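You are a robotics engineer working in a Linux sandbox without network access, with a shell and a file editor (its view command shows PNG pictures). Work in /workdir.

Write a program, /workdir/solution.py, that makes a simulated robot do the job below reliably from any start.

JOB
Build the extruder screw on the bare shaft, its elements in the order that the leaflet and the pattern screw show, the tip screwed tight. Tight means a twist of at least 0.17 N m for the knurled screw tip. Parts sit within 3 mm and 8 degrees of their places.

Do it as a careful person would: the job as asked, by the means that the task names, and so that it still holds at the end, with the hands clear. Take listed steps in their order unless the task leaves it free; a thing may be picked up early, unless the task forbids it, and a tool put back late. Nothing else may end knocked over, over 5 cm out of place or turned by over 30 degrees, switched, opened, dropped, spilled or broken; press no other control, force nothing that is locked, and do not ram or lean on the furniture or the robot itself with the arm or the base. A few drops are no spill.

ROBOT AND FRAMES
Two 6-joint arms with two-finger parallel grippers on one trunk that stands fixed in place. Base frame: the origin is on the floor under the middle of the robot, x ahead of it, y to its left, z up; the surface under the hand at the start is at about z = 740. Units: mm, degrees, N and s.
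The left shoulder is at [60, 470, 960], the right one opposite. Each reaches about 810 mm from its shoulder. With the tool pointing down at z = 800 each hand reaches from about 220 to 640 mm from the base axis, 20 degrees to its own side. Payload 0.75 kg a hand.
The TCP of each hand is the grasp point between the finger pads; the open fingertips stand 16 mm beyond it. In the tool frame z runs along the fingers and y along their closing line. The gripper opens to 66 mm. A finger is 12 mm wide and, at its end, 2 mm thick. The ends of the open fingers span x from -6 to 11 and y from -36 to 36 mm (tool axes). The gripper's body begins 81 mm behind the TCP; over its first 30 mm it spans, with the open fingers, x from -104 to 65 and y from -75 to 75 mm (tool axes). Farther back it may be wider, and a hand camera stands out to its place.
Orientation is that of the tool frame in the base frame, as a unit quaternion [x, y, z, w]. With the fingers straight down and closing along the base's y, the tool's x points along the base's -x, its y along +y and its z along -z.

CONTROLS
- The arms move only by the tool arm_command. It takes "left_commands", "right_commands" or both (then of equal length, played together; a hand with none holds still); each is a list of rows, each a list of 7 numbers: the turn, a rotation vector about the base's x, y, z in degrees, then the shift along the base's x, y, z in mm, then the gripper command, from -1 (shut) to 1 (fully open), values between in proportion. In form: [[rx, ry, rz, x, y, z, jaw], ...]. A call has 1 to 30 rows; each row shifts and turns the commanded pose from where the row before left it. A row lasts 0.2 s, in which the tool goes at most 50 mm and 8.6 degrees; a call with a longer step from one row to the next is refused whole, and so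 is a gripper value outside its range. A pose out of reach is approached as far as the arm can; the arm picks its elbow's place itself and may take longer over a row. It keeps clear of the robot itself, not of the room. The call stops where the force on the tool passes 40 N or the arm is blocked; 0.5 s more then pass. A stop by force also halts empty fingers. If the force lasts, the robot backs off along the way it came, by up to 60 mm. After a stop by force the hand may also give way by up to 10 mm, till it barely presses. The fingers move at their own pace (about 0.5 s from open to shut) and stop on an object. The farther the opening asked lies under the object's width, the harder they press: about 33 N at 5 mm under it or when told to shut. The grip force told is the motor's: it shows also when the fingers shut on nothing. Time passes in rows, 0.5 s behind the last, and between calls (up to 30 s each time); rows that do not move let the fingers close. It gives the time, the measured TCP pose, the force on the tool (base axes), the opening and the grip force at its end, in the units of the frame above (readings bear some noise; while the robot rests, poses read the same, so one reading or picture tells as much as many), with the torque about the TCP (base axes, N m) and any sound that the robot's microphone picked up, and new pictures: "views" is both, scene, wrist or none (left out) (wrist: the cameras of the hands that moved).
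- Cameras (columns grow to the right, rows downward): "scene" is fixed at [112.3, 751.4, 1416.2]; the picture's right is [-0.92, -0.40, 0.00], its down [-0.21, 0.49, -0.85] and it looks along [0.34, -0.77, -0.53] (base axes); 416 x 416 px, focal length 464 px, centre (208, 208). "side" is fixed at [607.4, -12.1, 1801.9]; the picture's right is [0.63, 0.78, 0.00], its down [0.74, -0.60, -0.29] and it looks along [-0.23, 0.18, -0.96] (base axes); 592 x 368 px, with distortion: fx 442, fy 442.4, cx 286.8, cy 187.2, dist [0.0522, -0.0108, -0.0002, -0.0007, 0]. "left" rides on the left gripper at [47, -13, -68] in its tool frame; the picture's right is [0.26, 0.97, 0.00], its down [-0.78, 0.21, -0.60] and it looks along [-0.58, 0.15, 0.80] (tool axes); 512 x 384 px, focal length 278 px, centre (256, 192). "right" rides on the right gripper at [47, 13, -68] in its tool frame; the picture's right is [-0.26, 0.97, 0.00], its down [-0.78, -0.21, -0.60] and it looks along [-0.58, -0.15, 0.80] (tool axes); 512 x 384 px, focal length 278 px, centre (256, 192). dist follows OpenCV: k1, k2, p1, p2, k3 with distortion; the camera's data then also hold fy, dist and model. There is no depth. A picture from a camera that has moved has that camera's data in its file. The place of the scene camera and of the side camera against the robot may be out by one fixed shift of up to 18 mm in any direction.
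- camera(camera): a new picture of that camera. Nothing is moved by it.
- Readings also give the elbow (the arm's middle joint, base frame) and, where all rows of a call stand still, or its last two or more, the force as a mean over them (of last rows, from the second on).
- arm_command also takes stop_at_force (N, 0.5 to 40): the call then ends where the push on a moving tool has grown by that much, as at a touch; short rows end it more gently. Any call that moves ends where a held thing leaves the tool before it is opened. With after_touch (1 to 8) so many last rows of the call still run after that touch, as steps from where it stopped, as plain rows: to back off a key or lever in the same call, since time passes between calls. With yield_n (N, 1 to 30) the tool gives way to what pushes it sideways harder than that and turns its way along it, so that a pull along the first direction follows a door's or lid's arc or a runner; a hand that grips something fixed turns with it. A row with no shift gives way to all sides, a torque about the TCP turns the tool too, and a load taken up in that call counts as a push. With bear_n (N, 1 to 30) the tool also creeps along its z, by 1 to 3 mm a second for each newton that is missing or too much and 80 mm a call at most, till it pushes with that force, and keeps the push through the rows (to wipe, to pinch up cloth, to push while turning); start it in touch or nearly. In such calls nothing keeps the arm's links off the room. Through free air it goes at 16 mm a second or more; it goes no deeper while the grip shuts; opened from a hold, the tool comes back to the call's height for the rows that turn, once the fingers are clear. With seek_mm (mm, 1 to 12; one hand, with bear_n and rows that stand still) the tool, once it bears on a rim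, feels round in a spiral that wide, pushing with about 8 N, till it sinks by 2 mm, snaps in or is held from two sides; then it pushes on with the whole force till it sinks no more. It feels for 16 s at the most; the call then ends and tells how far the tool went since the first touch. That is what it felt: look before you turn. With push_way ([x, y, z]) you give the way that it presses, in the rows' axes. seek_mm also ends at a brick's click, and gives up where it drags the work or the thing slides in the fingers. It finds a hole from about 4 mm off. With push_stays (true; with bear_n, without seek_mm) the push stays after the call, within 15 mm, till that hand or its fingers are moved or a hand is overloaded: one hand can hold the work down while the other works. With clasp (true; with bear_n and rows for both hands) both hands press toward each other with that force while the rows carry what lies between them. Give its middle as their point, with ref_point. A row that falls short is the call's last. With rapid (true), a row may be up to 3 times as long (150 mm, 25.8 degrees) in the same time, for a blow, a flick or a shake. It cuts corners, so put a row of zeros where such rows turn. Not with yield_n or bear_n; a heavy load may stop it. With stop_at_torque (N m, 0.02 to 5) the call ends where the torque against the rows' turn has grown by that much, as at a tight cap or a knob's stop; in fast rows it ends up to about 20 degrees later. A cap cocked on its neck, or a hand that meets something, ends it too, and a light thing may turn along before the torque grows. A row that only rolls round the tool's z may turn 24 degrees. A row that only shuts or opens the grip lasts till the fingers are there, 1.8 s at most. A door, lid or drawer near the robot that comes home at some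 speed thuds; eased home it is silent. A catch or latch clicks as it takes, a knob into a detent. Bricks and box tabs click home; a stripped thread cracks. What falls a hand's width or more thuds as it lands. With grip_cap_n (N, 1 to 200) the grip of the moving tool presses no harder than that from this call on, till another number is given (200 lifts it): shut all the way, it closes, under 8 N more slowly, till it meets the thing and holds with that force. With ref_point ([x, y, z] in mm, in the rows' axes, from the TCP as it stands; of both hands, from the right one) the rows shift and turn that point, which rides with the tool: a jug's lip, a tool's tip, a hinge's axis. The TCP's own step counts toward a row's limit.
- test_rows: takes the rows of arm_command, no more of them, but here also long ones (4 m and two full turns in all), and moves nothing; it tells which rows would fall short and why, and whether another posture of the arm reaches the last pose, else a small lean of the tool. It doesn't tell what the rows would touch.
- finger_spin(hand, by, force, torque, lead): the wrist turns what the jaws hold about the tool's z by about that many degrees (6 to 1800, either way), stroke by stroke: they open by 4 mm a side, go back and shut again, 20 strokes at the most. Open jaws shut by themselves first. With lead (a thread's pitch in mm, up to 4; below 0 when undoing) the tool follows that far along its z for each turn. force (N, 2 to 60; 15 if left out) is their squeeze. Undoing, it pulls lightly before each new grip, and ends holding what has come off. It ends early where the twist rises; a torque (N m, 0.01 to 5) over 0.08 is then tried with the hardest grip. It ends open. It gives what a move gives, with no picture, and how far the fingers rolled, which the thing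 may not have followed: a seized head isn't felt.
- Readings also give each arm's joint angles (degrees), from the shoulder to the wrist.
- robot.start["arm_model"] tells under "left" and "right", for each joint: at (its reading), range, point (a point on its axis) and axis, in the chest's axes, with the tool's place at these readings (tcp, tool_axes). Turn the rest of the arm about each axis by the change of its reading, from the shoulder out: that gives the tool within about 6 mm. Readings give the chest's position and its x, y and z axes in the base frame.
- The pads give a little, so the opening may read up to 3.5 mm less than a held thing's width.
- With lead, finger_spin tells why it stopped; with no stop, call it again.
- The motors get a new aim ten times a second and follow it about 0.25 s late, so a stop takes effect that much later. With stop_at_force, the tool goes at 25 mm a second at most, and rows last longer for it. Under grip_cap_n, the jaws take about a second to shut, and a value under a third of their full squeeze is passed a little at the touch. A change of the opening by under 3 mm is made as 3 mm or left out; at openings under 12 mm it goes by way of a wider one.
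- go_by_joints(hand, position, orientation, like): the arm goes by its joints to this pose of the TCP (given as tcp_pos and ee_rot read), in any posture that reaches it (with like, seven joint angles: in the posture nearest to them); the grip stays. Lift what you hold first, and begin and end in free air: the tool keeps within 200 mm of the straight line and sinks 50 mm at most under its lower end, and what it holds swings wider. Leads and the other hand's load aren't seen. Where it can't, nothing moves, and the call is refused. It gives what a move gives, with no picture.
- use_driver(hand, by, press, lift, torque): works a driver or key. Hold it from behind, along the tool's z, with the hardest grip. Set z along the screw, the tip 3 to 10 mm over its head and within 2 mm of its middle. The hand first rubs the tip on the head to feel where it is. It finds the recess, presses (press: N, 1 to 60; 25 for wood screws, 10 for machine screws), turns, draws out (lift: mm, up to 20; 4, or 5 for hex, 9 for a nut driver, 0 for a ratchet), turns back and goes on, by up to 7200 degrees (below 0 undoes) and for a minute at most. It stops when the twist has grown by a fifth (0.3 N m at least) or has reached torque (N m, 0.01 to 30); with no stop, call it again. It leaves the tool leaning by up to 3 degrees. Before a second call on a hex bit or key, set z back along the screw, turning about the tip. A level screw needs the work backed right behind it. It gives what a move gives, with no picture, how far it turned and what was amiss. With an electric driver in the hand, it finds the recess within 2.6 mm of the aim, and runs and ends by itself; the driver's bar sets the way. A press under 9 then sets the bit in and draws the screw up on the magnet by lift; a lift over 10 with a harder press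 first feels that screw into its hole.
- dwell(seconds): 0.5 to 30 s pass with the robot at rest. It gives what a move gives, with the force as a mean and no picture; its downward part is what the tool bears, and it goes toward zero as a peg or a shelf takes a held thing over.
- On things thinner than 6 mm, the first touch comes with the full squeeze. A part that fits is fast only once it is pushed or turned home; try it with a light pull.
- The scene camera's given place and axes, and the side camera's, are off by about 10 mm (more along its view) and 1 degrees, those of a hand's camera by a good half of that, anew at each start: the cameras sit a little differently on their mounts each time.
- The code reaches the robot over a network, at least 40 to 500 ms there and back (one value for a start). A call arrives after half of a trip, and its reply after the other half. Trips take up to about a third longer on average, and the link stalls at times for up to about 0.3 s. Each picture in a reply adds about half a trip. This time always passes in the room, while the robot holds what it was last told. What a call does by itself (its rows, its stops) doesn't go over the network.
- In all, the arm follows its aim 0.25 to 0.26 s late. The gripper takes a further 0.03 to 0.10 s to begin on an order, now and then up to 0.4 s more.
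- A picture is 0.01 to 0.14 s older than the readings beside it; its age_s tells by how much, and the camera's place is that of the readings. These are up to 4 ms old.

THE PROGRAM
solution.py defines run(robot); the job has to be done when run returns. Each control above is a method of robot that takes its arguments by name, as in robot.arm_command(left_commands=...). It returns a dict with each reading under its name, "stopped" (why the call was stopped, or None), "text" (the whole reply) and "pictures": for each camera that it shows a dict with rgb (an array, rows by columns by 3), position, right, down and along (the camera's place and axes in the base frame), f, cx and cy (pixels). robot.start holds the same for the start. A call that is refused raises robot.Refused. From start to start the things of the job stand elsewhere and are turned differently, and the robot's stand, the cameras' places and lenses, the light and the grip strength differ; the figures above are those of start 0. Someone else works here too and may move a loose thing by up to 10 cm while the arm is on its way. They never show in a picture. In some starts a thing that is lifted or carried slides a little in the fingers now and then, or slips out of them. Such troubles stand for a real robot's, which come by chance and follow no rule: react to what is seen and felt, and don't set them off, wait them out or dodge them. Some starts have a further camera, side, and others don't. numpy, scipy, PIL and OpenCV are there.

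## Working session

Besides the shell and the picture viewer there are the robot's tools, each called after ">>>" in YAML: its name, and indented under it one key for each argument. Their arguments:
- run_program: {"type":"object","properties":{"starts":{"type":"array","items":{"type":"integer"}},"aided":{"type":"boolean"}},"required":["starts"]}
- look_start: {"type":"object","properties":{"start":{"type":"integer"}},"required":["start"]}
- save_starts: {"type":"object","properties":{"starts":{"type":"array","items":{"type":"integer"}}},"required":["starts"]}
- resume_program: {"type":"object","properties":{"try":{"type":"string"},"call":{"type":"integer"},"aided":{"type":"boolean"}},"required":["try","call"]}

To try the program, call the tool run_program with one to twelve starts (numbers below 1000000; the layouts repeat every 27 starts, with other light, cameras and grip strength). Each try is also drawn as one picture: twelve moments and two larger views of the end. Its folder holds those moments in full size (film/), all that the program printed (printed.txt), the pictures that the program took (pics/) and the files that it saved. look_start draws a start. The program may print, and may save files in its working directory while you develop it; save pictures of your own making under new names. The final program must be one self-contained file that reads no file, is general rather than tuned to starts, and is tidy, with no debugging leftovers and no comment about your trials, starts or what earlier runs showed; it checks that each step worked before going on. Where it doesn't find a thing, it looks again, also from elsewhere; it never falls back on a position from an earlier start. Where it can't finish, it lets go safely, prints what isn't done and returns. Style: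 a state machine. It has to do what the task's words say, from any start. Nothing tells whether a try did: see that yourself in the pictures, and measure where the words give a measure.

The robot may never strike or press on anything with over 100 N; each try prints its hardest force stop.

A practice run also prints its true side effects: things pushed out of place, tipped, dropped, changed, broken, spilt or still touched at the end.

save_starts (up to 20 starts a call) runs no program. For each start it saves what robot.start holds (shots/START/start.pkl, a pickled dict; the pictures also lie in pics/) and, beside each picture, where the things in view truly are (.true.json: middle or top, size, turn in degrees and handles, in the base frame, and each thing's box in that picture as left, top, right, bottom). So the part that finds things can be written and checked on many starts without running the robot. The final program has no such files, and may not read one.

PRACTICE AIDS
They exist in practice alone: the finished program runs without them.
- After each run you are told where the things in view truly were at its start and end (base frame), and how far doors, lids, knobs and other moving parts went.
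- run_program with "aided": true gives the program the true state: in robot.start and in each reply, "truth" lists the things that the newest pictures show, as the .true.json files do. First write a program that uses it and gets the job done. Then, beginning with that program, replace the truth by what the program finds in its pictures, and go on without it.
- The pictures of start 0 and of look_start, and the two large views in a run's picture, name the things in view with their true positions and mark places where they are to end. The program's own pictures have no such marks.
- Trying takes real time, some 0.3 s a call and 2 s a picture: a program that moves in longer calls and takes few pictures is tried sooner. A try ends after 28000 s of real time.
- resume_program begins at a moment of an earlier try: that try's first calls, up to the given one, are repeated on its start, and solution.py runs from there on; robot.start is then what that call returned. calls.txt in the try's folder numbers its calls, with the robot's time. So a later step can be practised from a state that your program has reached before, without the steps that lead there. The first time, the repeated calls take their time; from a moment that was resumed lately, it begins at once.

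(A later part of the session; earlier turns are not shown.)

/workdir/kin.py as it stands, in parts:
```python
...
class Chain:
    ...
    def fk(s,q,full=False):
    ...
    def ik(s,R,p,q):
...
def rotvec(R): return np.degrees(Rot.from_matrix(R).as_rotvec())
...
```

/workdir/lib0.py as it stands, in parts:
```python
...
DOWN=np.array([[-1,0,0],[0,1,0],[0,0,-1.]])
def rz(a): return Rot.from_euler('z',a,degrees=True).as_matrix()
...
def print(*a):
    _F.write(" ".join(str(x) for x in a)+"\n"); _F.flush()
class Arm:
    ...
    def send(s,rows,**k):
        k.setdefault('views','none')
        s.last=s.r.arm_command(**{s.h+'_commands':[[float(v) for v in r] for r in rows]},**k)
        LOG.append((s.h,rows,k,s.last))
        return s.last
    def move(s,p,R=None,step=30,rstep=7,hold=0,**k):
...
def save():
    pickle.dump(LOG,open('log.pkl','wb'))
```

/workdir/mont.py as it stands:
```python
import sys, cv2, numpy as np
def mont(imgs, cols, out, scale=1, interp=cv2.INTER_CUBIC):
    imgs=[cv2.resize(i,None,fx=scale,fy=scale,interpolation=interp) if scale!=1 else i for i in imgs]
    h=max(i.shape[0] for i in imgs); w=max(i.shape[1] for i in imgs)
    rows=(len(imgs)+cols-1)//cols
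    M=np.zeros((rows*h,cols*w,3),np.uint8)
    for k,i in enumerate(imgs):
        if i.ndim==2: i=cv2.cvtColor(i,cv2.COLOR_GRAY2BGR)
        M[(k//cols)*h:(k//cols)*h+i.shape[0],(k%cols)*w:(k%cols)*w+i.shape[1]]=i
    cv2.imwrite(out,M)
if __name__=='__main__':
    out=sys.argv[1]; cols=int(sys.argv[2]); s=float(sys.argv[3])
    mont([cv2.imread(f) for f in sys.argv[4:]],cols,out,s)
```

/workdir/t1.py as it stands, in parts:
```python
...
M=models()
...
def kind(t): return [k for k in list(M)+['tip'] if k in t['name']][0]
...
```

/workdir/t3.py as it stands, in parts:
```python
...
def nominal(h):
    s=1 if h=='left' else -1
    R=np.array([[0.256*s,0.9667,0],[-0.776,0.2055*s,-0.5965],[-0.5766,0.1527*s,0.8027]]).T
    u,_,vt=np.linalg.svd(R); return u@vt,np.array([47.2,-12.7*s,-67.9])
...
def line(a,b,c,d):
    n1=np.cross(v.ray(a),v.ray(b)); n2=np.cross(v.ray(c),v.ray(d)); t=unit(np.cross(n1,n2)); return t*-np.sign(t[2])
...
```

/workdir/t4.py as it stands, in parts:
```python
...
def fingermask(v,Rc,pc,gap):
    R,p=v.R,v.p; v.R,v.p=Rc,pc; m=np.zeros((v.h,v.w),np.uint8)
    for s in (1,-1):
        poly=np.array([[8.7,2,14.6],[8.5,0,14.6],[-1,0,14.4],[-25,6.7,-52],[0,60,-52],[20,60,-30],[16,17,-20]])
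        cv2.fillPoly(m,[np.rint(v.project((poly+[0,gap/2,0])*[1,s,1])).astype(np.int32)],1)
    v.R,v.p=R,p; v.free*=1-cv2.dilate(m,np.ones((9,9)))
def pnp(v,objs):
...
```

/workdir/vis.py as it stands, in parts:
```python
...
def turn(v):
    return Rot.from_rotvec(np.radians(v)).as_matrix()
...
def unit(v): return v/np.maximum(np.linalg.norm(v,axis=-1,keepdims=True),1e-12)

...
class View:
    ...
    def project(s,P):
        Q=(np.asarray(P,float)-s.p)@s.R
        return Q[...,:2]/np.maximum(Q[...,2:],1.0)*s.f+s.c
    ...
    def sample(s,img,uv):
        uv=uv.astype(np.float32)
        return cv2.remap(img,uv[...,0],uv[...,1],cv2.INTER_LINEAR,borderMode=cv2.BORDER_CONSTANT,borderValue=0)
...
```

```bash
cd /workdir
cat > t5.py <<'E'
from t1 import *
from kin import *
from scipy.optimize import least_squares
np.set_printoptions(precision=2,suppress=True,linewidth=170)
G,X=pickle.load(open('fingers.pkl','rb')); O=pickle.load(open('pnp.pkl','rb'))
for ri in range(4):
  st=pickle.load(open(f'shots/{ri}/start.pkl','rb'))
  for hi,h in enumerate(('left','right')):
    o=[a for a in O if a['ri']==ri and a['h']==h]
    ch=Chain(st['arm_model'][h],np.array([0,0,960.])); x0=X[2*ri+hi]; Rn,pn=nominal(h)
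    for a in o: a['W']=np.linalg.cholesky(np.linalg.inv(np.linalg.inv(a['H'])*0.5**2+np.diag([.1]*3+[.5]*3)**2)).T
    def raw(x):
        r=[]
        for a in o:
            R,p=ch.fk(a['q']+x[:6]); Rc=R@turn(x0[:3]+x[6:9])@Rn; pc=p+R@(pn+x0[3:]+x[9:12])
            r.append(np.r_[rotvec(a['Rc']@Rc.T),a['pc']-pc])
        return np.array(r)
    def f(x): return np.r_[np.concatenate([a['W']@r for a,r in zip(o,raw(x))]),x[:6]/4,x[6:9]/0.5,x[9:]/3]
    s=least_squares(f,np.zeros(12),loss='soft_l1'); r=raw(s.x)
    print(ri,h,len(o),s.x,'chi',round(np.sqrt((s.fun**2).mean()),2),'rms',np.median(np.abs(r),0)*1.5)
    if ri==0 and hi==0:
        for a,b in zip(o,r): print('   ',a['n'],a['q'].round(),b,np.sqrt(np.diag(np.linalg.inv(a['H'])))*.5)
E
python3 t5.py
```

```text
0 left 21 [ 1.4   0.74 -0.73 -4.45  0.79  0.19  0.15  0.15  0.   -1.76 -0.04  0.27] chi 2.08 rms [0.13 0.33 0.1  1.65 1.44 0.92]
    9 [ 31.   6.  84.  -0.  97. -28.] [-0.08 -0.24 -0.02 -2.52  0.15 -1.38] [0.05 0.07 0.02 0.47 0.29 0.24]
    10 [ 41.   5.  84.   2.  96. -27.] [-0.03  0.16 -0.    0.86  0.39 -0.49] [0.04 0.07 0.02 0.48 0.31 0.23]
    9 [  32.   27.   49.    1.   96. -113.] [ 0.09  0.22  0.08  1.94 -1.61  0.47] [0.06 0.07 0.02 0.47 0.41 0.32]
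    11 [ 61.  19.  64.  -3. 111.  19.] [-0.09  0.58 -0.    4.84  0.96  2.15] [0.04 0.06 0.01 0.4  0.3  0.19]
    7 [49. -2. 88. -5. 99. 12.] [-0.11  0.2  -0.04  1.32  1.02 -1.26] [0.07 0.05 0.02 0.38 0.48 0.22]
    8 [ 50.   8.  74.   2. 100.  37.] [ 0.06  0.23  0.03  1.98 -0.5  -0.13] [0.05 0.08 0.02 0.54 0.4  0.24]
    11 [ 34.  25.  52. -14. 110. -95.] [-0.02 -0.08  0.06 -0.67  0.12  0.66] [0.05 0.06 0.02 0.47 0.4  0.26]
    8 [ 51.  11.  77.   8. 102.  33.] [-0.43  0.29 -0.15  2.35  3.17 -0.2 ] [0.09 0.06 0.02 0.39 0.62 0.2 ]
    11 [ 37.  15.  66.  -5. 107. -63.] [-0.28 -0.3  -0.01 -2.58  1.8  -0.4 ] [0.05 0.06 0.02 0.48 0.39 0.24]
    11 [ 63.  46.  19.   6. 118.  92.] [ 1.02  0.65  0.39  1.66 -1.2  -4.23] [0.03 0.06 0.01 0.36 0.24 0.19]
    5 [ 48.  32.  43.   0. 105.  48.] [ 0.07  0.05  0.05  0.48 -1.13  1.5 ] [0.09 0.14 0.03 0.93 0.66 0.33]
    6 [48. 32. 54.  0. 96. 48.] [-0.23 -0.12 -0.06 -0.44  0.94  1.29] [0.07 0.09 0.03 0.52 0.45 0.19]
    7 [ 48.  31.  53.   1.  97. -42.] [-0.03 -0.09  0.13  0.14 -0.42  0.64] [0.06 0.06 0.02 0.43 0.36 0.13]
    6 [ 48.  31.  52.   1.  98. -86.] [ 0.22  0.63 -0.24  5.69 -2.41  0.11] [0.07 0.11 0.03 0.72 0.44 0.28]
    7 [48. 31. 54. -0. 96. 93.] [-0.07 -0.22 -0.1  -1.29  0.24  1.13] [0.08 0.09 0.04 0.63 0.45 0.23]
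    6 [ 49.  31.  54.  -1.  97. 138.] [ 0.02 -0.14 -0.01 -0.47 -0.78  0.39] [0.08 0.1  0.04 0.71 0.47 0.28]
    8 [ 43.  47.  27.  16. 120.  50.] [ 0.34  0.39  0.16  1.1  -2.42  0.2 ] [0.05 0.07 0.01 0.41 0.31 0.08]
    5 [ 50.   2. 111.  -3.  38.   6.] [ 0.36  0.28  0.2   1.05 -2.81  0.21] [0.09 0.12 0.05 0.54 0.5  0.48]
    6 [ 47.  14. 112.   0.  48.   2.] [ 0.1   0.03 -0.03 -0.48 -0.22  0.06] [0.03 0.05 0.03 0.15 0.16 0.19]
    5 [ 60.  14. 121.  -9.  42.  66.] [ 0.09 -0.06 -0.26  0.94  0.75 -0.98] [0.03 0.04 0.02 0.07 0.09 0.2 ]
    5 [ 38.  21. 120.   0.  40.  38.] [ 0.08 -0.32 -0.11 -0.57 -1.1  -0.61] [0.02 0.03 0.01 0.04 0.05 0.1 ]
0 right 17 [ 1.96  0.19  0.15 -5.08 -1.08  5.03  0.01  0.    0.01 -1.9   1.29  2.88] chi 1.07 rms [0.06 0.16 0.06 1.51 0.64 0.84]
1 left 9 [ -0.91  -0.     0.26   2.19   0.6   -1.91   0.81  -0.45  -0.04   6.71   2.23 -14.99] chi 1.43 rms [0.14 0.36 0.03 1.42 0.43 0.77]
1 right 15 [-0.85 -0.52  0.73  2.7  -1.01 -1.56 -0.01 -0.19 -0.03  0.7   0.73  2.43] chi 0.84 rms [0.06 0.07 0.1  0.93 0.71 0.47]
2 left 9 [-1.11  0.77 -0.56  1.44  2.22 -5.44  0.06 -0.23 -0.    0.67  2.7  -0.81] chi 1.25 rms [0.13 0.1  0.11 0.41 0.7  1.16]
2 right 17 [-0.82  0.47 -0.32  1.81  0.97  2.23 -0.16 -0.24  0.06  1.72 -0.96 -2.03] chi 1.12 rms [0.11 0.16 0.05 0.7  0.88 0.98]
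3 left 9 [-1.73 -0.23 -0.25  3.33  1.3  -2.01  0.09 -0.16  0.   -0.46  1.29  3.85] chi 1.96 rms [0.17 0.77 0.12 4.61 1.21 2.36]
3 right 17 [-0.36 -0.46  0.54  1.3  -0.82 -4.15 -0.04  0.01 -0.05 -0.9   0.03  4.49] chi 0.85 rms [0.05 0.1  0.08 1.02 0.35 0.82]
```

```bash
cd /workdir; cat > t6.py <<'E'
from t4 import *
L=pickle.load(open(f'runs/004_start0/log.pkl','rb')); st=pickle.load(open(f'shots/0/start.pkl','rb'))
truth=L[0][3]['truth']; objs=[(M[kind(t)],rz(t['yaw']),np.r_[t['centre'][:2],740.]) for t in truth if kind(t) in M]
ch=Chain(st['arm_model']['left'],np.array([0,0,960.])); Rn,pn=nominal('left'); x=X[0]+[.15,.15,0,-1.76,0,.27]; Rc=turn(x[:3])@Rn; pc=pn+x[3:]
dq=np.array([1.4,.74,-.73,-4.45,.79,.19]); V=[]
for hh,rows,k,r in L:
    if hh!='left': continue
    if rows!='camera': last=r; continue
    v=View(r['pictures']['left']); R=Rot.from_quat(last['left_ee_rot']).as_matrix(); p=np.array(last['left_tcp_pos'])
    q=ch.ik(R,p,np.array(last['left_joint angles'])[[0,1,3,4,5,6]]); R,p=ch.fk(q+dq)
    fingermask(v,Rc,pc,last['left_finger_gap']); v.R=R@Rc; v.p=p+R@pc; V.append(v)
V=V[:12]
for v in V:
    R,p=v.R,v.p
    z=pnp(v,objs)
    if z is None or z[0]<5 or np.linalg.norm(v.p-p)>8: v.R,v.p=R,p
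    print(z and z[0],v.p-p)
    v._maps=None
pickle.dump(V,open('V0.pkl','wb'))
def rect(v,org,ex,ey,w,h,s):
    u,w_=np.meshgrid((np.arange(int(w*s))-w*s/2)/s,(np.arange(int(h*s))-h*s/2)/s)
    uv=v.project(org+u[...,None]*ex+w_[...,None]*ey); im=v.sample(v.rgb,uv)[...,::-1]
    im=np.clip(im*1.6,0,255).astype(np.uint8)
    for k in range(-200,200,10):
        cv2.line(im,(int(w*s/2+k*s),0),(int(w*s/2+k*s),14 if k else 40),(0,0,255)); cv2.line(im,(0,int(h*s/2+k*s)),(14 if k else 40,int(h*s/2+k*s)),(0,0,255))
    return im
ex,ey,ez=np.eye(3)
mont([rect(V[i],np.array([393,96,750.]),-ey,-ex,100,100,5) for i in (4,7,11)]+[rect(V[9],np.array([393,96,960.]),-ey,-ez,50,50,10),rect(V[10],np.array([393,96,960.]),unit(-ey-ex),-ez,50,50,10),rect(V[11],np.array([393,96,760.]),unit(-ey-ex),-ez,100,100,5)],3,'tmp/a.png')
E
python3 t6.py
```

```text
5 [ 0.65 -1.23  1.49]
6 [-0.39  0.92  1.28]
4 [0. 0. 0.]
7 [-0.21 -0.28  0.61]
6 [ 5.52 -2.36  0.14]
7 [-1.29  0.29  1.1 ]
6 [-0.53 -0.95  0.22]
9 [ 1.1  -2.43  0.13]
None [0. 0. 0.]
4 [0. 0. 0.]
5 [ 1.03 -2.82  0.19]
6 [-0.52 -0.35  0.15]
```

View /workdir/tmp/a.png

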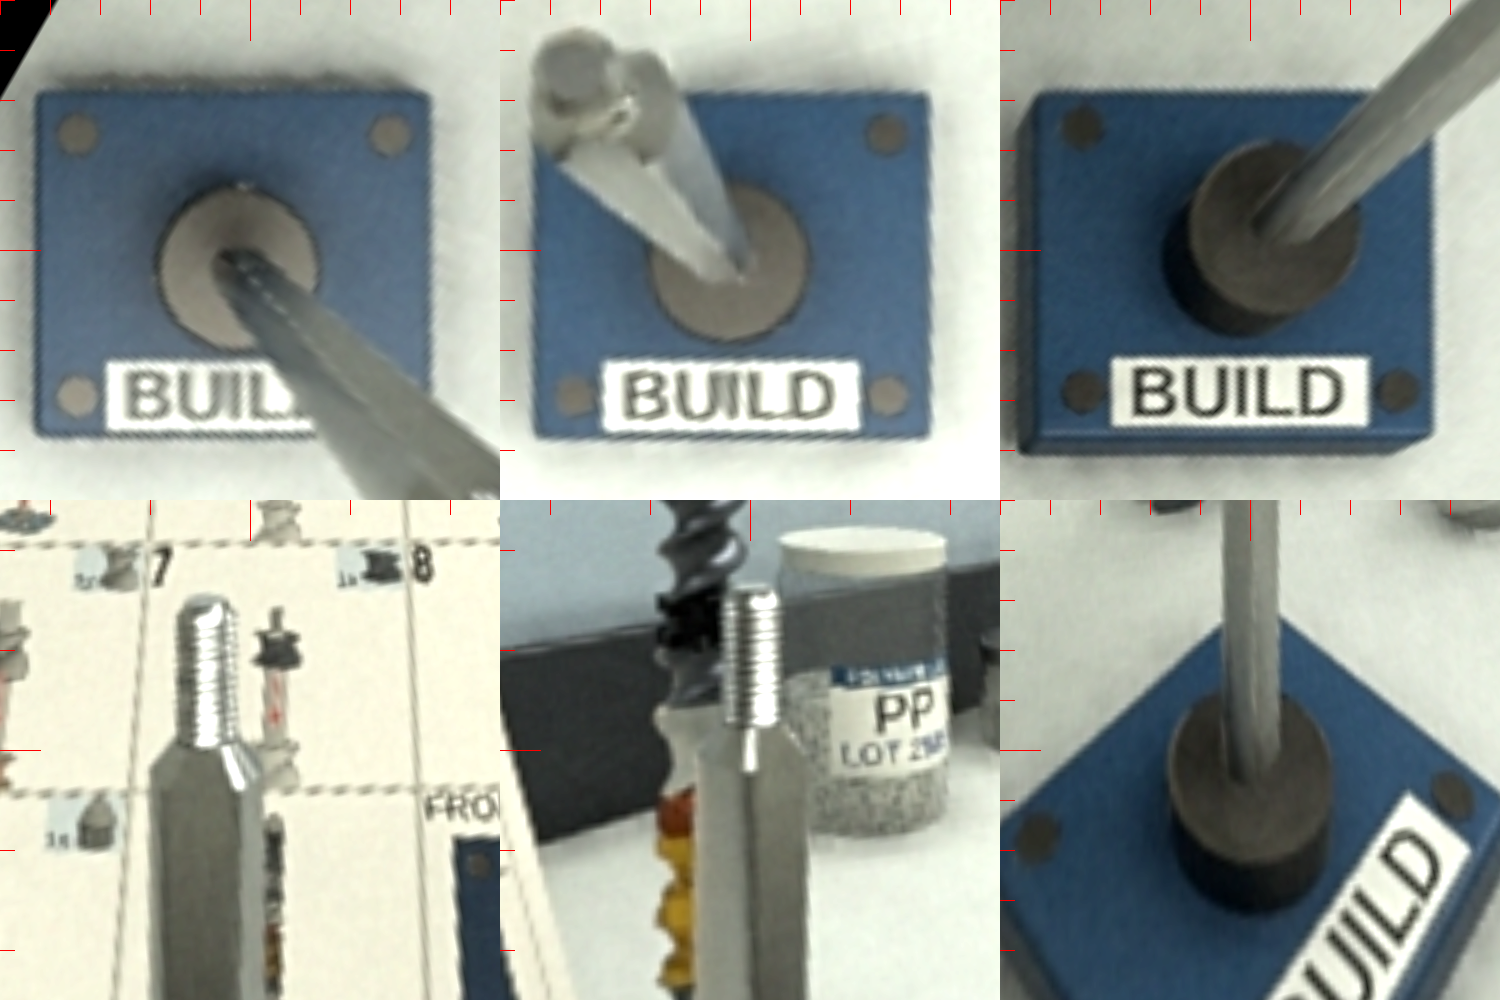

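```bash
cd /workdir
cat > ex4.py <<'E'
def run(robot):
    L=Arm(robot,'left'); Rr=Arm(robot,'right')
    Rr.move([330,-400,1100],DOWN)
    rng=np.random.default_rng(0)
    for P in ([390,100,1030],[300,330,800]):
        P=np.array(P,float)
        L.move([P[0],P[1],1050],DOWN); L.move(P+[0,0,30],DOWN); L.move(P,DOWN)
        for i in range(6): L.move(L.cp,hold=1)
        L.last=robot.dwell(seconds=5); L.move(L.cp)
        for ax in range(3):
            for s in [1]*8+[-1]*16+[1]*8:
                L.move(L.cp+np.eye(3)[ax]*s*2)
        for amp in (12,8):
            for ax in range(3):
                L.move(P+np.eye(3)[ax]*20+[0,0,20]); L.move(P)
                rows=[]; prev=np.zeros(3)
                for k in range(10):
                    a=amp*(1-k/10)*np.array([np.cos(k*2.2),np.sin(k*2.2),np.cos(k*np.pi)]); rows.append([0,0,0]+list(a-prev)+[1]); prev=a
                rows.append([0,0,0]+list(-prev)+[1]); L.send(rows); L.move(P)
        L.move([P[0],P[1],1050],DOWN)
    save()
E
cat lib0.py ex4.py > solution.py
```

```text
(no output)
```

>>> run_program:
  starts: [0]

```text
start 0: the program ran to its end; ended at 260 s after 265 calls; force stops 0; side effects: none; picture: runs/007_start0/film.png
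truly, at the start (base frame, mm): feed element middle [485.0, 143.0, 752.0], turned -129.0 degrees; feed element middle [300.0, 29.0, 752.0], turned 28.0 degrees; metering element middle [443.0, 315.0, 748.0], turned -72.0 degrees; kneading block middle [337.0, 249.0, 750.0], turned 27.0 degrees; kneading block middle [227.0, 26.0, 750.0], turned 66.0 degrees; reverse element middle [366.0, -90.0, 746.0], turned 53.0 degrees; feed element middle [403.0, -23.0, 752.0], turned -144.0 degrees; metering element middle [404.0, 208.0, 748.0], turned -106.0 degrees; toothed mixer middle [258.0, 171.0, 747.0], turned 8.0 degrees; metering element middle [476.0, 37.0, 748.0], turned 91.0 degrees; metering element middle [533.0, 159.0, 748.0], turned -173.0 degrees; knurled screw tip middle [474.0, -197.0, 752.0], turned -162.0 degrees
truly, at the end (base frame, mm): feed element middle [485.0, 143.0, 752.0], turned -129.0 degrees; feed element middle [300.0, 29.0, 752.0], turned 28.0 degrees; metering element middle [443.0, 315.0, 748.0], turned -72.0 degrees; kneading block middle [337.0, 249.0, 750.0], turned 27.0 degrees; kneading block middle [227.0, 26.0, 750.0], turned 66.0 degrees; reverse element middle [366.0, -90.0, 746.0], turned 53.0 degrees; feed element middle [403.0, -23.0, 752.0], turned -144.0 degrees; metering element middle [404.0, 208.0, 748.0], turned -106.0 degrees; toothed mixer middle [258.0, 171.0, 747.0], turned 8.0 degrees; metering element middle [476.0, 37.0, 748.0], turned 91.0 degrees; metering element middle [533.0, 159.0, 748.0], turned -173.0 degrees; knurled screw tip middle [474.0, -197.0, 752.0], turned -162.0 degrees
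```

```bash
cd /workdir; cat > t7.py <<'E'
from kin import *
import pickle,sys
np.set_printoptions(precision=2,suppress=True,linewidth=170,floatmode='fixed',sign=' ')
st=pickle.load(open('shots/0/start.pkl','rb')); h='left'
ch=Chain(st['arm_model'][h],np.array([0,0,960.]))
cp=np.array(st[h+'_tcp_pos']); cR=Rot.from_quat(st[h+'_ee_rot']).as_matrix()
for n,(hh,rows,k,r) in enumerate(pickle.load(open(sys.argv[1]+'/log.pkl','rb'))):
    if hh!=h or rows=='camera': continue
    for w in rows: cR=turn(w[:3])@cR; cp=cp+w[3:6]
    j=np.array(r[h+'_joint angles'])[[0,1,3,4,5,6]]
    qc=ch.ik(cR,cp,j); p=np.array(r[h+'_tcp_pos']); q=ch.ik(Rot.from_quat(r[h+'_ee_rot']).as_matrix(),p,j)
    if n<11 or 11<=n<108 and n%3==0 or 108<=n<136 and len(rows)==1 and not any(rows[0][:6]): print(n,r['clock'],cp.round(0),'e',p-cp,'q',q[[0,1,2]],'eq',q-qc,'F',np.array(r[h+'_wrist_force']).round(0))
E
R=$(ls -d runs/* | tail -1); echo $R; python3 t7.py $R | sed 's/\.00//g; s/  */ /g'
```

```text
runs/007_start0
1 4.7 [ 390 100 1050] e [-2.30 -0.40 -1.30] q [ 48.45 30.07 48.65] eq [ 0.19 -0.03 0.31 0.11 0.12 0.21] F [-9 10 -5]
2 5.5 [ 390 100 1060] e [-2.20 -0.30 -1.30] q [ 48.46 30.67 45.67] eq [ 0.21 -0.14 0.49 0.02 -0.03 0.21] F [-10 10 -6]
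3 6.3 [ 390 100 1030] e [ -0.20 -2.10 -11.30] q [ 48.40 30.75 53.31] eq [ 0.14 1.60 -0.49 0.10 0.51 0.15] F [ 11 -14 3]
4 7.3 [ 390 100 1030] e [ -0.30 -2 -10.80] q [ 48.40 30.57 53.51] eq [ 0.14 1.42 -0.28 0.09 0.32 0.15] F [ 11 -13 3]
5 8.3 [ 390 100 1030] e [ -0.40 -1.90 -10.80] q [ 48.40 30.53 53.58] eq [ 0.15 1.38 -0.22 0.09 0.30 0.16] F [ 11 -12 3]
6 9.3 [ 390 100 1030] e [ -0.40 -1.80 -10.70] q [ 48.40 30.51 53.59] eq [ 0.14 1.36 -0.21 0.09 0.30 0.15] F [ 10 -12 4]
7 10.3 [ 390 100 1030] e [ -0.40 -1.70 -10.60] q [ 48.39 30.49 53.60] eq [ 0.13 1.34 -0.20 0.09 0.31 0.14] F [ 11 -11 3]
8 11.3 [ 390 100 1030] e [ -0.50 -1.70 -10.50] q [ 48.43 30.40 53.73] eq [ 0.17 1.25 -0.07 0 0.19 0.17] F [ 10 -11 3]
9 12.4 [ 390 100 1030] e [ -0.50 -1.60 -10.30] q [ 48.42 30.39 53.72] eq [ 0.17 1.24 -0.08 0 0.22 0.17] F [ 9 -11 3]
10 18.8 [ 390 100 1030] e [-0.70 -1.30 -9.40] q [ 48.42 30.32 53.67] eq [ 0.16 1.17 -0.13 0 0.35 0.27] F [ 6 -8 2]
12 20.4 [ 394 100 1030] e [-2.50 -0.60 -6.80] q [ 48.19 30.19 53.38] eq [ 0.27 0.30 0.82 -0.03 -0.22 0.27] F [-5 5 -5]
15 22.8 [ 400 100 1030] e [-2.90 0.30 -1.90] q [ 47.65 30.75 51.48] eq [ 0.25 -0.30 0.87 -0.06 -0.16 0.24] F [-10 9 -5]
18 25.2 [ 406 100 1030] e [-2.50 0.10 -1.20] q [ 47.10 32.01 49.20] eq [ 0.19 -0.25 0.67 0.01 -0.09 0.20] F [-11 10 -6]
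21 27.7 [ 400 100 1030] e [ 2.30 0.70 -9.80] q [ 47.17 32.21 50.54] eq [-0.23 1.15 -0.06 -0.03 0.13 -0.12] F [ 11 -12 5]
24 30.1 [ 394 100 1030] e [ 1.80 0.90 -11.40] q [ 47.70 31.01 52.88] eq [-0.22 1.12 0.32 -0.01 -0.06 -0.10] F [ 12 -14 5]
27 32.5 [ 388 100 1030] e [ 2.60 0.30 -11.30] q [ 48.19 30.17 54.27] eq [-0.25 1.39 -0.13 -0 0.12 -0.25] F [ 12 -12 4]
30 35.0 [ 382 100 1030] e [ 2.10 0.40 -11.10] q [ 48.74 29 56.19] eq [-0.22 1.27 0.04 0.01 0.07 -0.10] F [ 12 -12 4]
33 37.4 [ 376 100 1030] e [ 1.40 0.10 -10.80] q [ 49.35 27.92 57.92] eq [-0.14 1.21 0.09 0.03 0.07 -0.03] F [ 10 -13 4]
36 39.8 [ 378 100 1030] e [-1.90 -0.20 -9.90] q [ 49.49 27.64 58.21] eq [ 0.18 0.59 0.93 0.01 -0.31 0.18] F [-3 2 -5]
39 42.2 [ 384 100 1030] e [-2.50 0.50 -1.70] q [ 48.92 27.71 56.51] eq [ 0.14 -0.36 0.93 0.10 -0.33 0.27] F [-8 10 -6]
42 44.6 [ 390 100 1030] e [-3.30 0.50 -1.10] q [ 48.50 28.57 54.97] eq [ 0.24 -0.58 1.18 0.01 -0.43 0.24] F [-9 10 -6]
45 47.1 [ 390 106 1030] e [-0.90 -1.50 -5.30] q [ 47.97 28.53 55.85] eq [ 0.18 0.59 0.05 0.03 0.01 0.18] F [ 8 -8 5]
48 49.5 [ 390 112 1030] e [ -0.60 -2 -10.90] q [ 47.51 27.99 57.83] eq [ 0.19 1.20 0.14 0.06 -0.04 0.19] F [ 11 -13 4]
51 51.9 [ 390 114 1030] e [ -0.70 0.20 -10.10] q [ 47.18 27.20 58.97] eq [ 0.02 0.78 0.67 0.05 -0.16 0.14] F [ 1 -1 -2]
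54 54.3 [ 390 108 1030] e [ 0.10 2.70 -1.20] q [ 47.38 27.24 57.19] eq [-0.26 -0.32 0.75 0.09 -0.19 -0.14] F [-6 7 -4]
57 56.7 [ 390 102 1030] e [-0.70 2.20 -0.50] q [ 47.96 28.38 55.17] eq [-0.15 -0.36 0.69 0.09 -0.09 -0.14] F [-9 10 -4]
60 59.1 [ 390 96 1030] e [ 0.70 2.50 -1.30] q [ 48.28 29.77 53.01] eq [-0.29 -0.21 0.60 0.10 -0.15 -0.28] F [-9 11 -6]
63 61.5 [ 390 90 1030] e [-0 2.80 -1.10] q [ 48.80 30.95 50.99] eq [-0.22 -0.33 0.78 0.02 -0.12 -0.10] F [-8 10 -5]
66 64.0 [ 390 84 1030] e [ 0.10 2.80 -1.60] q [ 49.24 32.29 48.81] eq [-0.22 -0.37 0.94 0.02 -0.25 -0.11] F [-10 12 -5]
69 66.4 [ 390 90 1030] e [ -1 -1.90 -10.90] q [ 49.21 32.40 50.43] eq [ 0.19 1.11 0.22 0.10 -0.04 0.20] F [ 11 -13 4]
72 68.8 [ 390 96 1030] e [ -1.20 -2.50 -11.80] q [ 48.82 31.32 52.44] eq [ 0.25 1.33 0.04 0.10 0.09 0.38] F [ 12 -14 5]
75 71.3 [ 390 100 1032] e [ -1.50 -1.20 -13.50] q [ 48.44 30.32 54.07] eq [ 0.18 1.10 0.77 0.10 -0.25 0.19] F [ 1 -1 -4]
78 73.7 [ 390 100 1038] e [ -1.80 -0.90 -10.90] q [ 48.45 30.16 52.69] eq [ 0.19 0.69 0.95 0.08 -0.35 0.20] F [-2 3 -4]
81 76.1 [ 390 100 1044] e [-1.60 -0.30 -7.30] q [ 48.40 29.97 51.14] eq [ 0.14 0.22 1.05 0.05 -0.46 0.15] F [-5 6 -6]
84 78.5 [ 390 100 1042] e [-1.10 -0.90 -5] q [ 48.37 30.12 50.82] eq [ 0.11 0.47 0.17 0.13 0.07 0.13] F [ 7 -9 4]
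87 81.0 [ 390 100 1036] e [-0.50 -1.30 -7.10] q [ 48.38 30.07 52.47] eq [ 0.12 0.70 0.21 0.05 -0.09 0.13] F [ 9 -9 5]
90 83.5 [ 390 100 1030] e [-0.40 -1.20 -8.10] q [ 48.36 30 53.95] eq [ 0.10 0.85 0.15 0.06 -0.03 0.11] F [ 9 -10 4]
93 86.0 [ 390 100 1024] e [ -0.80 -1 -10.90] q [ 48.40 30.05 55.55] eq [ 0.14 1.08 0.29 0 0 0.26] F [ 12 -12 5]
96 88.4 [ 390 100 1018] e [ -0.60 -1 -11.30] q [ 48.35 30.05 56.79] eq [ 0.09 1.22 0.14 0.09 0.09 0.21] F [ 12 -13 4]
99 90.9 [ 390 100 1016] e [ -1.20 -0.30 -13.10] q [ 48.35 29.76 57.99] eq [ 0.09 0.97 0.90 0.09 -0.42 0.21] F [ 0 -2 -3]
102 93.3 [ 390 100 1022] e [ -1.40 0 -11.90] q [ 48.34 29.76 56.61] eq [ 0.09 0.85 0.88 0.09 -0.27 0.21] F [-0 0 -4]
105 95.8 [ 390 100 1028] e [-1.20 0.50 -9.70] q [ 48.30 29.57 55.36] eq [ 0.04 0.48 1.07 0.07 -0.42 0.16] F [-3 4 -5]
110 101.8 [ 390 100 1030] e [-0.10 0.10 -6.40] q [ 48.24 29.68 54.15] eq [-0.02 0.53 0.35 0.05 -0.07 -0.01] F [ 3 -3 2]
114 107.0 [ 390 100 1030] e [-0.40 0.50 -3.70] q [ 48.24 29.32 54.23] eq [-0.02 0.17 0.43 0.03 -0.12 -0.01] F [ 4 -4 3]
118 112.6 [ 390 100 1030] e [-0.30 -0.10 -4.40] q [ 48.28 29.44 54.17] eq [ 0.02 0.29 0.37 0.03 -0.17 0.03] F [ 4 -5 3]
122 118.0 [ 390 100 1030] e [-0.80 0.30 -6.90] q [ 48.29 29.50 54.55] eq [ 0.03 0.35 0.75 0.05 -0.29 0.03] F [-1 1 -2]
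126 123.2 [ 390 100 1030] e [-0.60 0.60 -6.10] q [ 48.25 29.34 54.65] eq [-0.01 0.19 0.85 0.04 -0.40 0.11] F [-1 2 -2]
130 128.8 [ 390 100 1030] e [-0.10 0.40 -6.10] q [ 48.22 29.48 54.43] eq [-0.04 0.32 0.63 0.04 -0.31 -0.03] F [-4 4 -4]
```

```bash
cd /workdir; cat > t8.py <<'E'
from kin import *
import pickle,sys
np.set_printoptions(precision=2,suppress=True,linewidth=170,floatmode='fixed',sign=' ')
for run,s,hs in (('007_start0',0,['left']),('005_start0',0,['left','right']),('006_start1',1,['left','right']),('006_start2',2,['left','right']),('006_start3',3,['left','right'])):
 for h in hs:
  st=pickle.load(open(f'shots/{s}/start.pkl','rb'))
  ch=Chain(st['arm_model'][h],np.array([0,0,960.]))
  cp=np.array(st[h+'_tcp_pos']); cR=Rot.from_quat(st[h+'_ee_rot']).as_matrix(); D=[]
  for n,(hh,rows,k,r) in enumerate(pickle.load(open('runs/'+run+'/log.pkl','rb'))):
    if hh!=h or rows=='camera': continue
    for w in rows: cR=turn(w[:3])@cR; cp=cp+w[3:6]
    if 'short' in r['text']: break
    j=np.array(r[h+'_joint angles'])[[0,1,3,4,5,6]]
    qc=ch.ik(cR,cp,j); p=np.array(r[h+'_tcp_pos']); q=ch.ik(Rot.from_quat(r[h+'_ee_rot']).as_matrix(),p,j)
    R,pt,A,P=ch.fk(q,True); tau=A@np.array(r[h+'_torque'])+np.cross(A,pt-P)@np.array(r[h+'_wrist_force'])/1000
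    if q[2]>30: D.append(np.r_[q,q-qc,tau,q-j,p])
  D=np.array(D); print(run,h,len(D),'fk-vs-joints',np.abs(D[:,18:24]).mean(0))
  if run.startswith('007'):
   for nm,m in (('shaft',D[:,26]>1000),('table',D[:,26]<850)):
    for j in range(6):
      e,t=D[m,6+j],D[m,12+j]; c=np.polyfit(t,e,1); print('  ',nm,j,'deg/Nm, sag',c,'res',round(np.std(e-np.polyval(c,t)),3),'tau',np.percentile(t,[3,15,85,97]))
  else: print('   tau lo',np.percentile(D[:,12:18],10,0),'hi',np.percentile(D[:,12:18],90,0))
E
python3 t8.py; python3 - <<'E'
import pickle
for h,rows,k,r in pickle.load(open('/workdir/runs/004_start0/log.pkl','rb')):
    if r['stopped']: print(r['stopped'])
E
```

```text
007_start0 left 262 fk-vs-joints [ 0.03  0.04  0.06  0.06  0.07  0.07]
   shaft 0 deg/Nm, sag [ 0.22  0.04] res 0.156 tau [-0.41 -0.23  0.22  0.47]
   shaft 1 deg/Nm, sag [-0.33  0.67] res 0.501 tau [-1.33 -0.99  1.72  2.11]
   shaft 2 deg/Nm, sag [ 0.12  0.51] res 0.246 tau [-4.23 -3.88  3.39  3.77]
   shaft 3 deg/Nm, sag [ 0.09  0.05] res 0.061 tau [-0.19 -0.12  0.09  0.19]
   shaft 4 deg/Nm, sag [-0.07 -0.13] res 0.185 tau [-3.41 -3.23  2.52  2.75]
   shaft 5 deg/Nm, sag [ 3.43  0.06] res 0.151 tau [-0.03 -0.02  0.03  0.06]
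   table 0 deg/Nm, sag [ 0.48 -0.22] res 0.15 tau [-0.25 -0.17  0.18  0.30]
   table 1 deg/Nm, sag [ 0.37 -1.12] res 0.375 tau [-1.16 -0.79  0.69  1.44]
   table 2 deg/Nm, sag [ 0.19  0.82] res 0.116 tau [-2.30 -2.05  2.04  2.34]
   table 3 deg/Nm, sag [ 0.27  0.48] res 0.09 tau [-0.16 -0.09  0.06  0.15]
   table 4 deg/Nm, sag [-0.07  0.31] res 0.199 tau [-1.28 -1.06  0.92  1.07]
   table 5 deg/Nm, sag [ 1.85 -0.54] res 0.166 tau [-0.06 -0.04  0.02  0.04]
005_start0 left 18 fk-vs-joints [ 0.03  0.04  0.05  0.03  0.05  0.05]
   tau lo [-0.36 -0.11 -2.01 -0.20 -1.27 -0.03] hi [ 0.26  1.09  2.76  0.20  1.89  0.03]
005_start0 right 23 fk-vs-joints [ 0.03  0.04  0.06  0.04  0.05  0.05]
   tau lo [-0.37 -0.06 -3.21 -0.16 -2.26 -0.04] hi [ 0.42  1.52  3.62  0.18  2.77  0.04]
006_start1 left 17 fk-vs-joints [ 0.03  0.05  0.06  0.03  0.06  0.05]
   tau lo [-0.31 -0.06 -2.83 -0.23 -1.90 -0.04] hi [ 0.17  1.52  3.37  0.01  2.37  0.04]
006_start1 right 23 fk-vs-joints [ 0.04  0.05  0.07  0.03  0.07  0.05]
   tau lo [-0.51 -0.31 -2.94 -0.26 -1.97 -0.04] hi [ 0.24  1.34  3.53  0.19  2.73  0.04]
006_start2 left 18 fk-vs-joints [ 0.04  0.05  0.05  0.03  0.04  0.04]
   tau lo [-0.22 -0.14 -2.18 -0.17 -1.41 -0.02] hi [ 0.23  1.30  2.98  0.16  1.94  0.02]
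006_start2 right 24 fk-vs-joints [ 0.04  0.05  0.07  0.05  0.04  0.05]
   tau lo [-0.23 -0.19 -3.10 -0.22 -2.31 -0.04] hi [ 0.52  1.44  3.43  0.14  2.61  0.02]
006_start3 left 18 fk-vs-joints [ 0.03  0.04  0.03  0.05  0.05  0.04]
   tau lo [-0.35 -0.12 -2.39 -0.16 -1.56 -0.01] hi [ 0.12  1.41  2.62  0.03  2.00  0.03]
006_start3 right 23 fk-vs-joints [ 0.03  0.05  0.05  0.03  0.05  0.05]
   tau lo [-0.45 -0.22 -3.06 -0.22 -2.19 -0.04] hi [ 0.50  1.42  3.33  0.16  2.58  0.03]
stopped in row 5 (left hand): the force on the tool passed its limit at 46 N (the readings are from after the stop); the commanded pose is now the measured one
```

```bash
cd /workdir && ls && cat lib0.py && cat kin.py
```

```text
V0.pkl
crop.py
ex1.py
ex2.py
ex3.py
ex4.py
fingers.pkl
kin.py
lib0.py
mont.py
mr.py
pics
pnp.pkl
runs
shots
solution.py
start0
t1.py
t2.py
t3.py
t4.py
t5.py
t6.py
t7.py
t8.py
tmp
vis.py
import numpy as np, cv2, pickle, time
from scipy.spatial.transform import Rotation as Rot
DOWN=np.array([[-1,0,0],[0,1,0],[0,0,-1.]])
def rz(a): return Rot.from_euler('z',a,degrees=True).as_matrix()
def ry(a): return Rot.from_euler('y',a,degrees=True).as_matrix()
def rx(a): return Rot.from_euler('x',a,degrees=True).as_matrix()
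LOG=[]
_F=open("out.txt","w")
def print(*a):
    _F.write(" ".join(str(x) for x in a)+"\n"); _F.flush()
class Arm:
    def __init__(s,robot,h):
        s.r=robot; s.h=h; s.last=robot.start; s.jaw=1.0
        s.cp=s.p.copy(); s.cR=s.R.copy()
    @property
    def p(s): return np.array(s.last[s.h+'_tcp_pos'],float)
    @property
    def R(s): return Rot.from_quat(s.last[s.h+'_ee_rot']).as_matrix()
    def send(s,rows,**k):
        k.setdefault('views','none')
        s.last=s.r.arm_command(**{s.h+'_commands':[[float(v) for v in r] for r in rows]},**k)
        LOG.append((s.h,rows,k,s.last))
        return s.last
    def move(s,p,R=None,step=30,rstep=7,hold=0,**k):
        R=s.cR if R is None else R
        d=np.array(p,float)-s.cp; w=np.degrees(Rot.from_matrix(R@s.cR.T).as_rotvec())
        n=int(max(1,np.ceil(np.linalg.norm(d)/step),np.ceil(np.linalg.norm(w)/rstep)))
        rows=[list(w/n)+list(d/n)+[s.jaw]]*n+[[0]*6+[s.jaw]]*hold
        for i in range(0,len(rows),30): s.send(rows[i:i+30],**k)
        s.cp=np.array(p,float); s.cR=R
        e=np.degrees(Rot.from_matrix(s.R@s.cR.T).as_rotvec())
        print(s.h,'cmd',np.round(s.cp,1),'err',np.round(s.p-s.cp,1),'rot',np.round(e,1),'F',s.last[s.h+'_wrist_force'],s.last['stopped'],'j',s.last[s.h+'_joint angles'])
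    def pic(s,cam=None):
        r=s.r.camera(camera=cam or s.h); LOG.append((s.h,'camera',cam,r)); return r['pictures'][cam or s.h]
def save():
    pickle.dump(LOG,open('log.pkl','wb'))
from vis import *
class Chain:
    def __init__(s,m,chest):
        k=[0,1,3,4,5,6]
        s.at=np.array(m['at'])[k]; s.pt=np.array(m['point'])[k]+chest; s.ax=unit(np.array(m['axis'])[k]); s.range=np.array(m['range'])[k]
        s.tcp=np.array(m['tcp'])+chest; u,_,vt=np.linalg.svd(np.array(m['tool_axes']).T); s.axes=u@vt
    def fk(s,q,full=False):
        R=np.eye(3); t=np.zeros(3); A=[];P=[]
        for a,p,d in zip(s.ax,s.pt,np.asarray(q)-s.at):
            A.append(R@a); P.append(R@p+t)
            Q=turn(a*d); t=t+R@(p-Q@p); R=R@Q
        Rt,pt=R@s.axes,R@s.tcp+t
        if not full: return Rt,pt
        A=np.array(A);P=np.array(P)
        return Rt,pt,A,P
    def ik(s,R,p,q):
        q=np.array(q,float)
        for i in range(30):
            Rt,pt,A,P=s.fk(q,True)
            e=np.r_[rotvec(R@Rt.T),p-pt]
            if np.abs(e).max()<1e-3: break
            J=np.r_[A.T,np.cross(A,pt-P).T*np.pi/180]
            d=np.linalg.solve(J.T@J+1e-6*np.eye(6),J.T@e); q+=d*min(1,20/np.abs(d).max())
        return q
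def rotvec(R): return np.degrees(Rot.from_matrix(R).as_rotvec())
def nominal(h):
    s=1 if h=='left' else -1
    R=np.array([[0.256*s,0.9667,0],[-0.776,0.2055*s,-0.5965],[-0.5766,0.1527*s,0.8027]]).T
    u,_,vt=np.linalg.svd(R); return u@vt,np.array([47.2,-12.7*s,-67.9])
```

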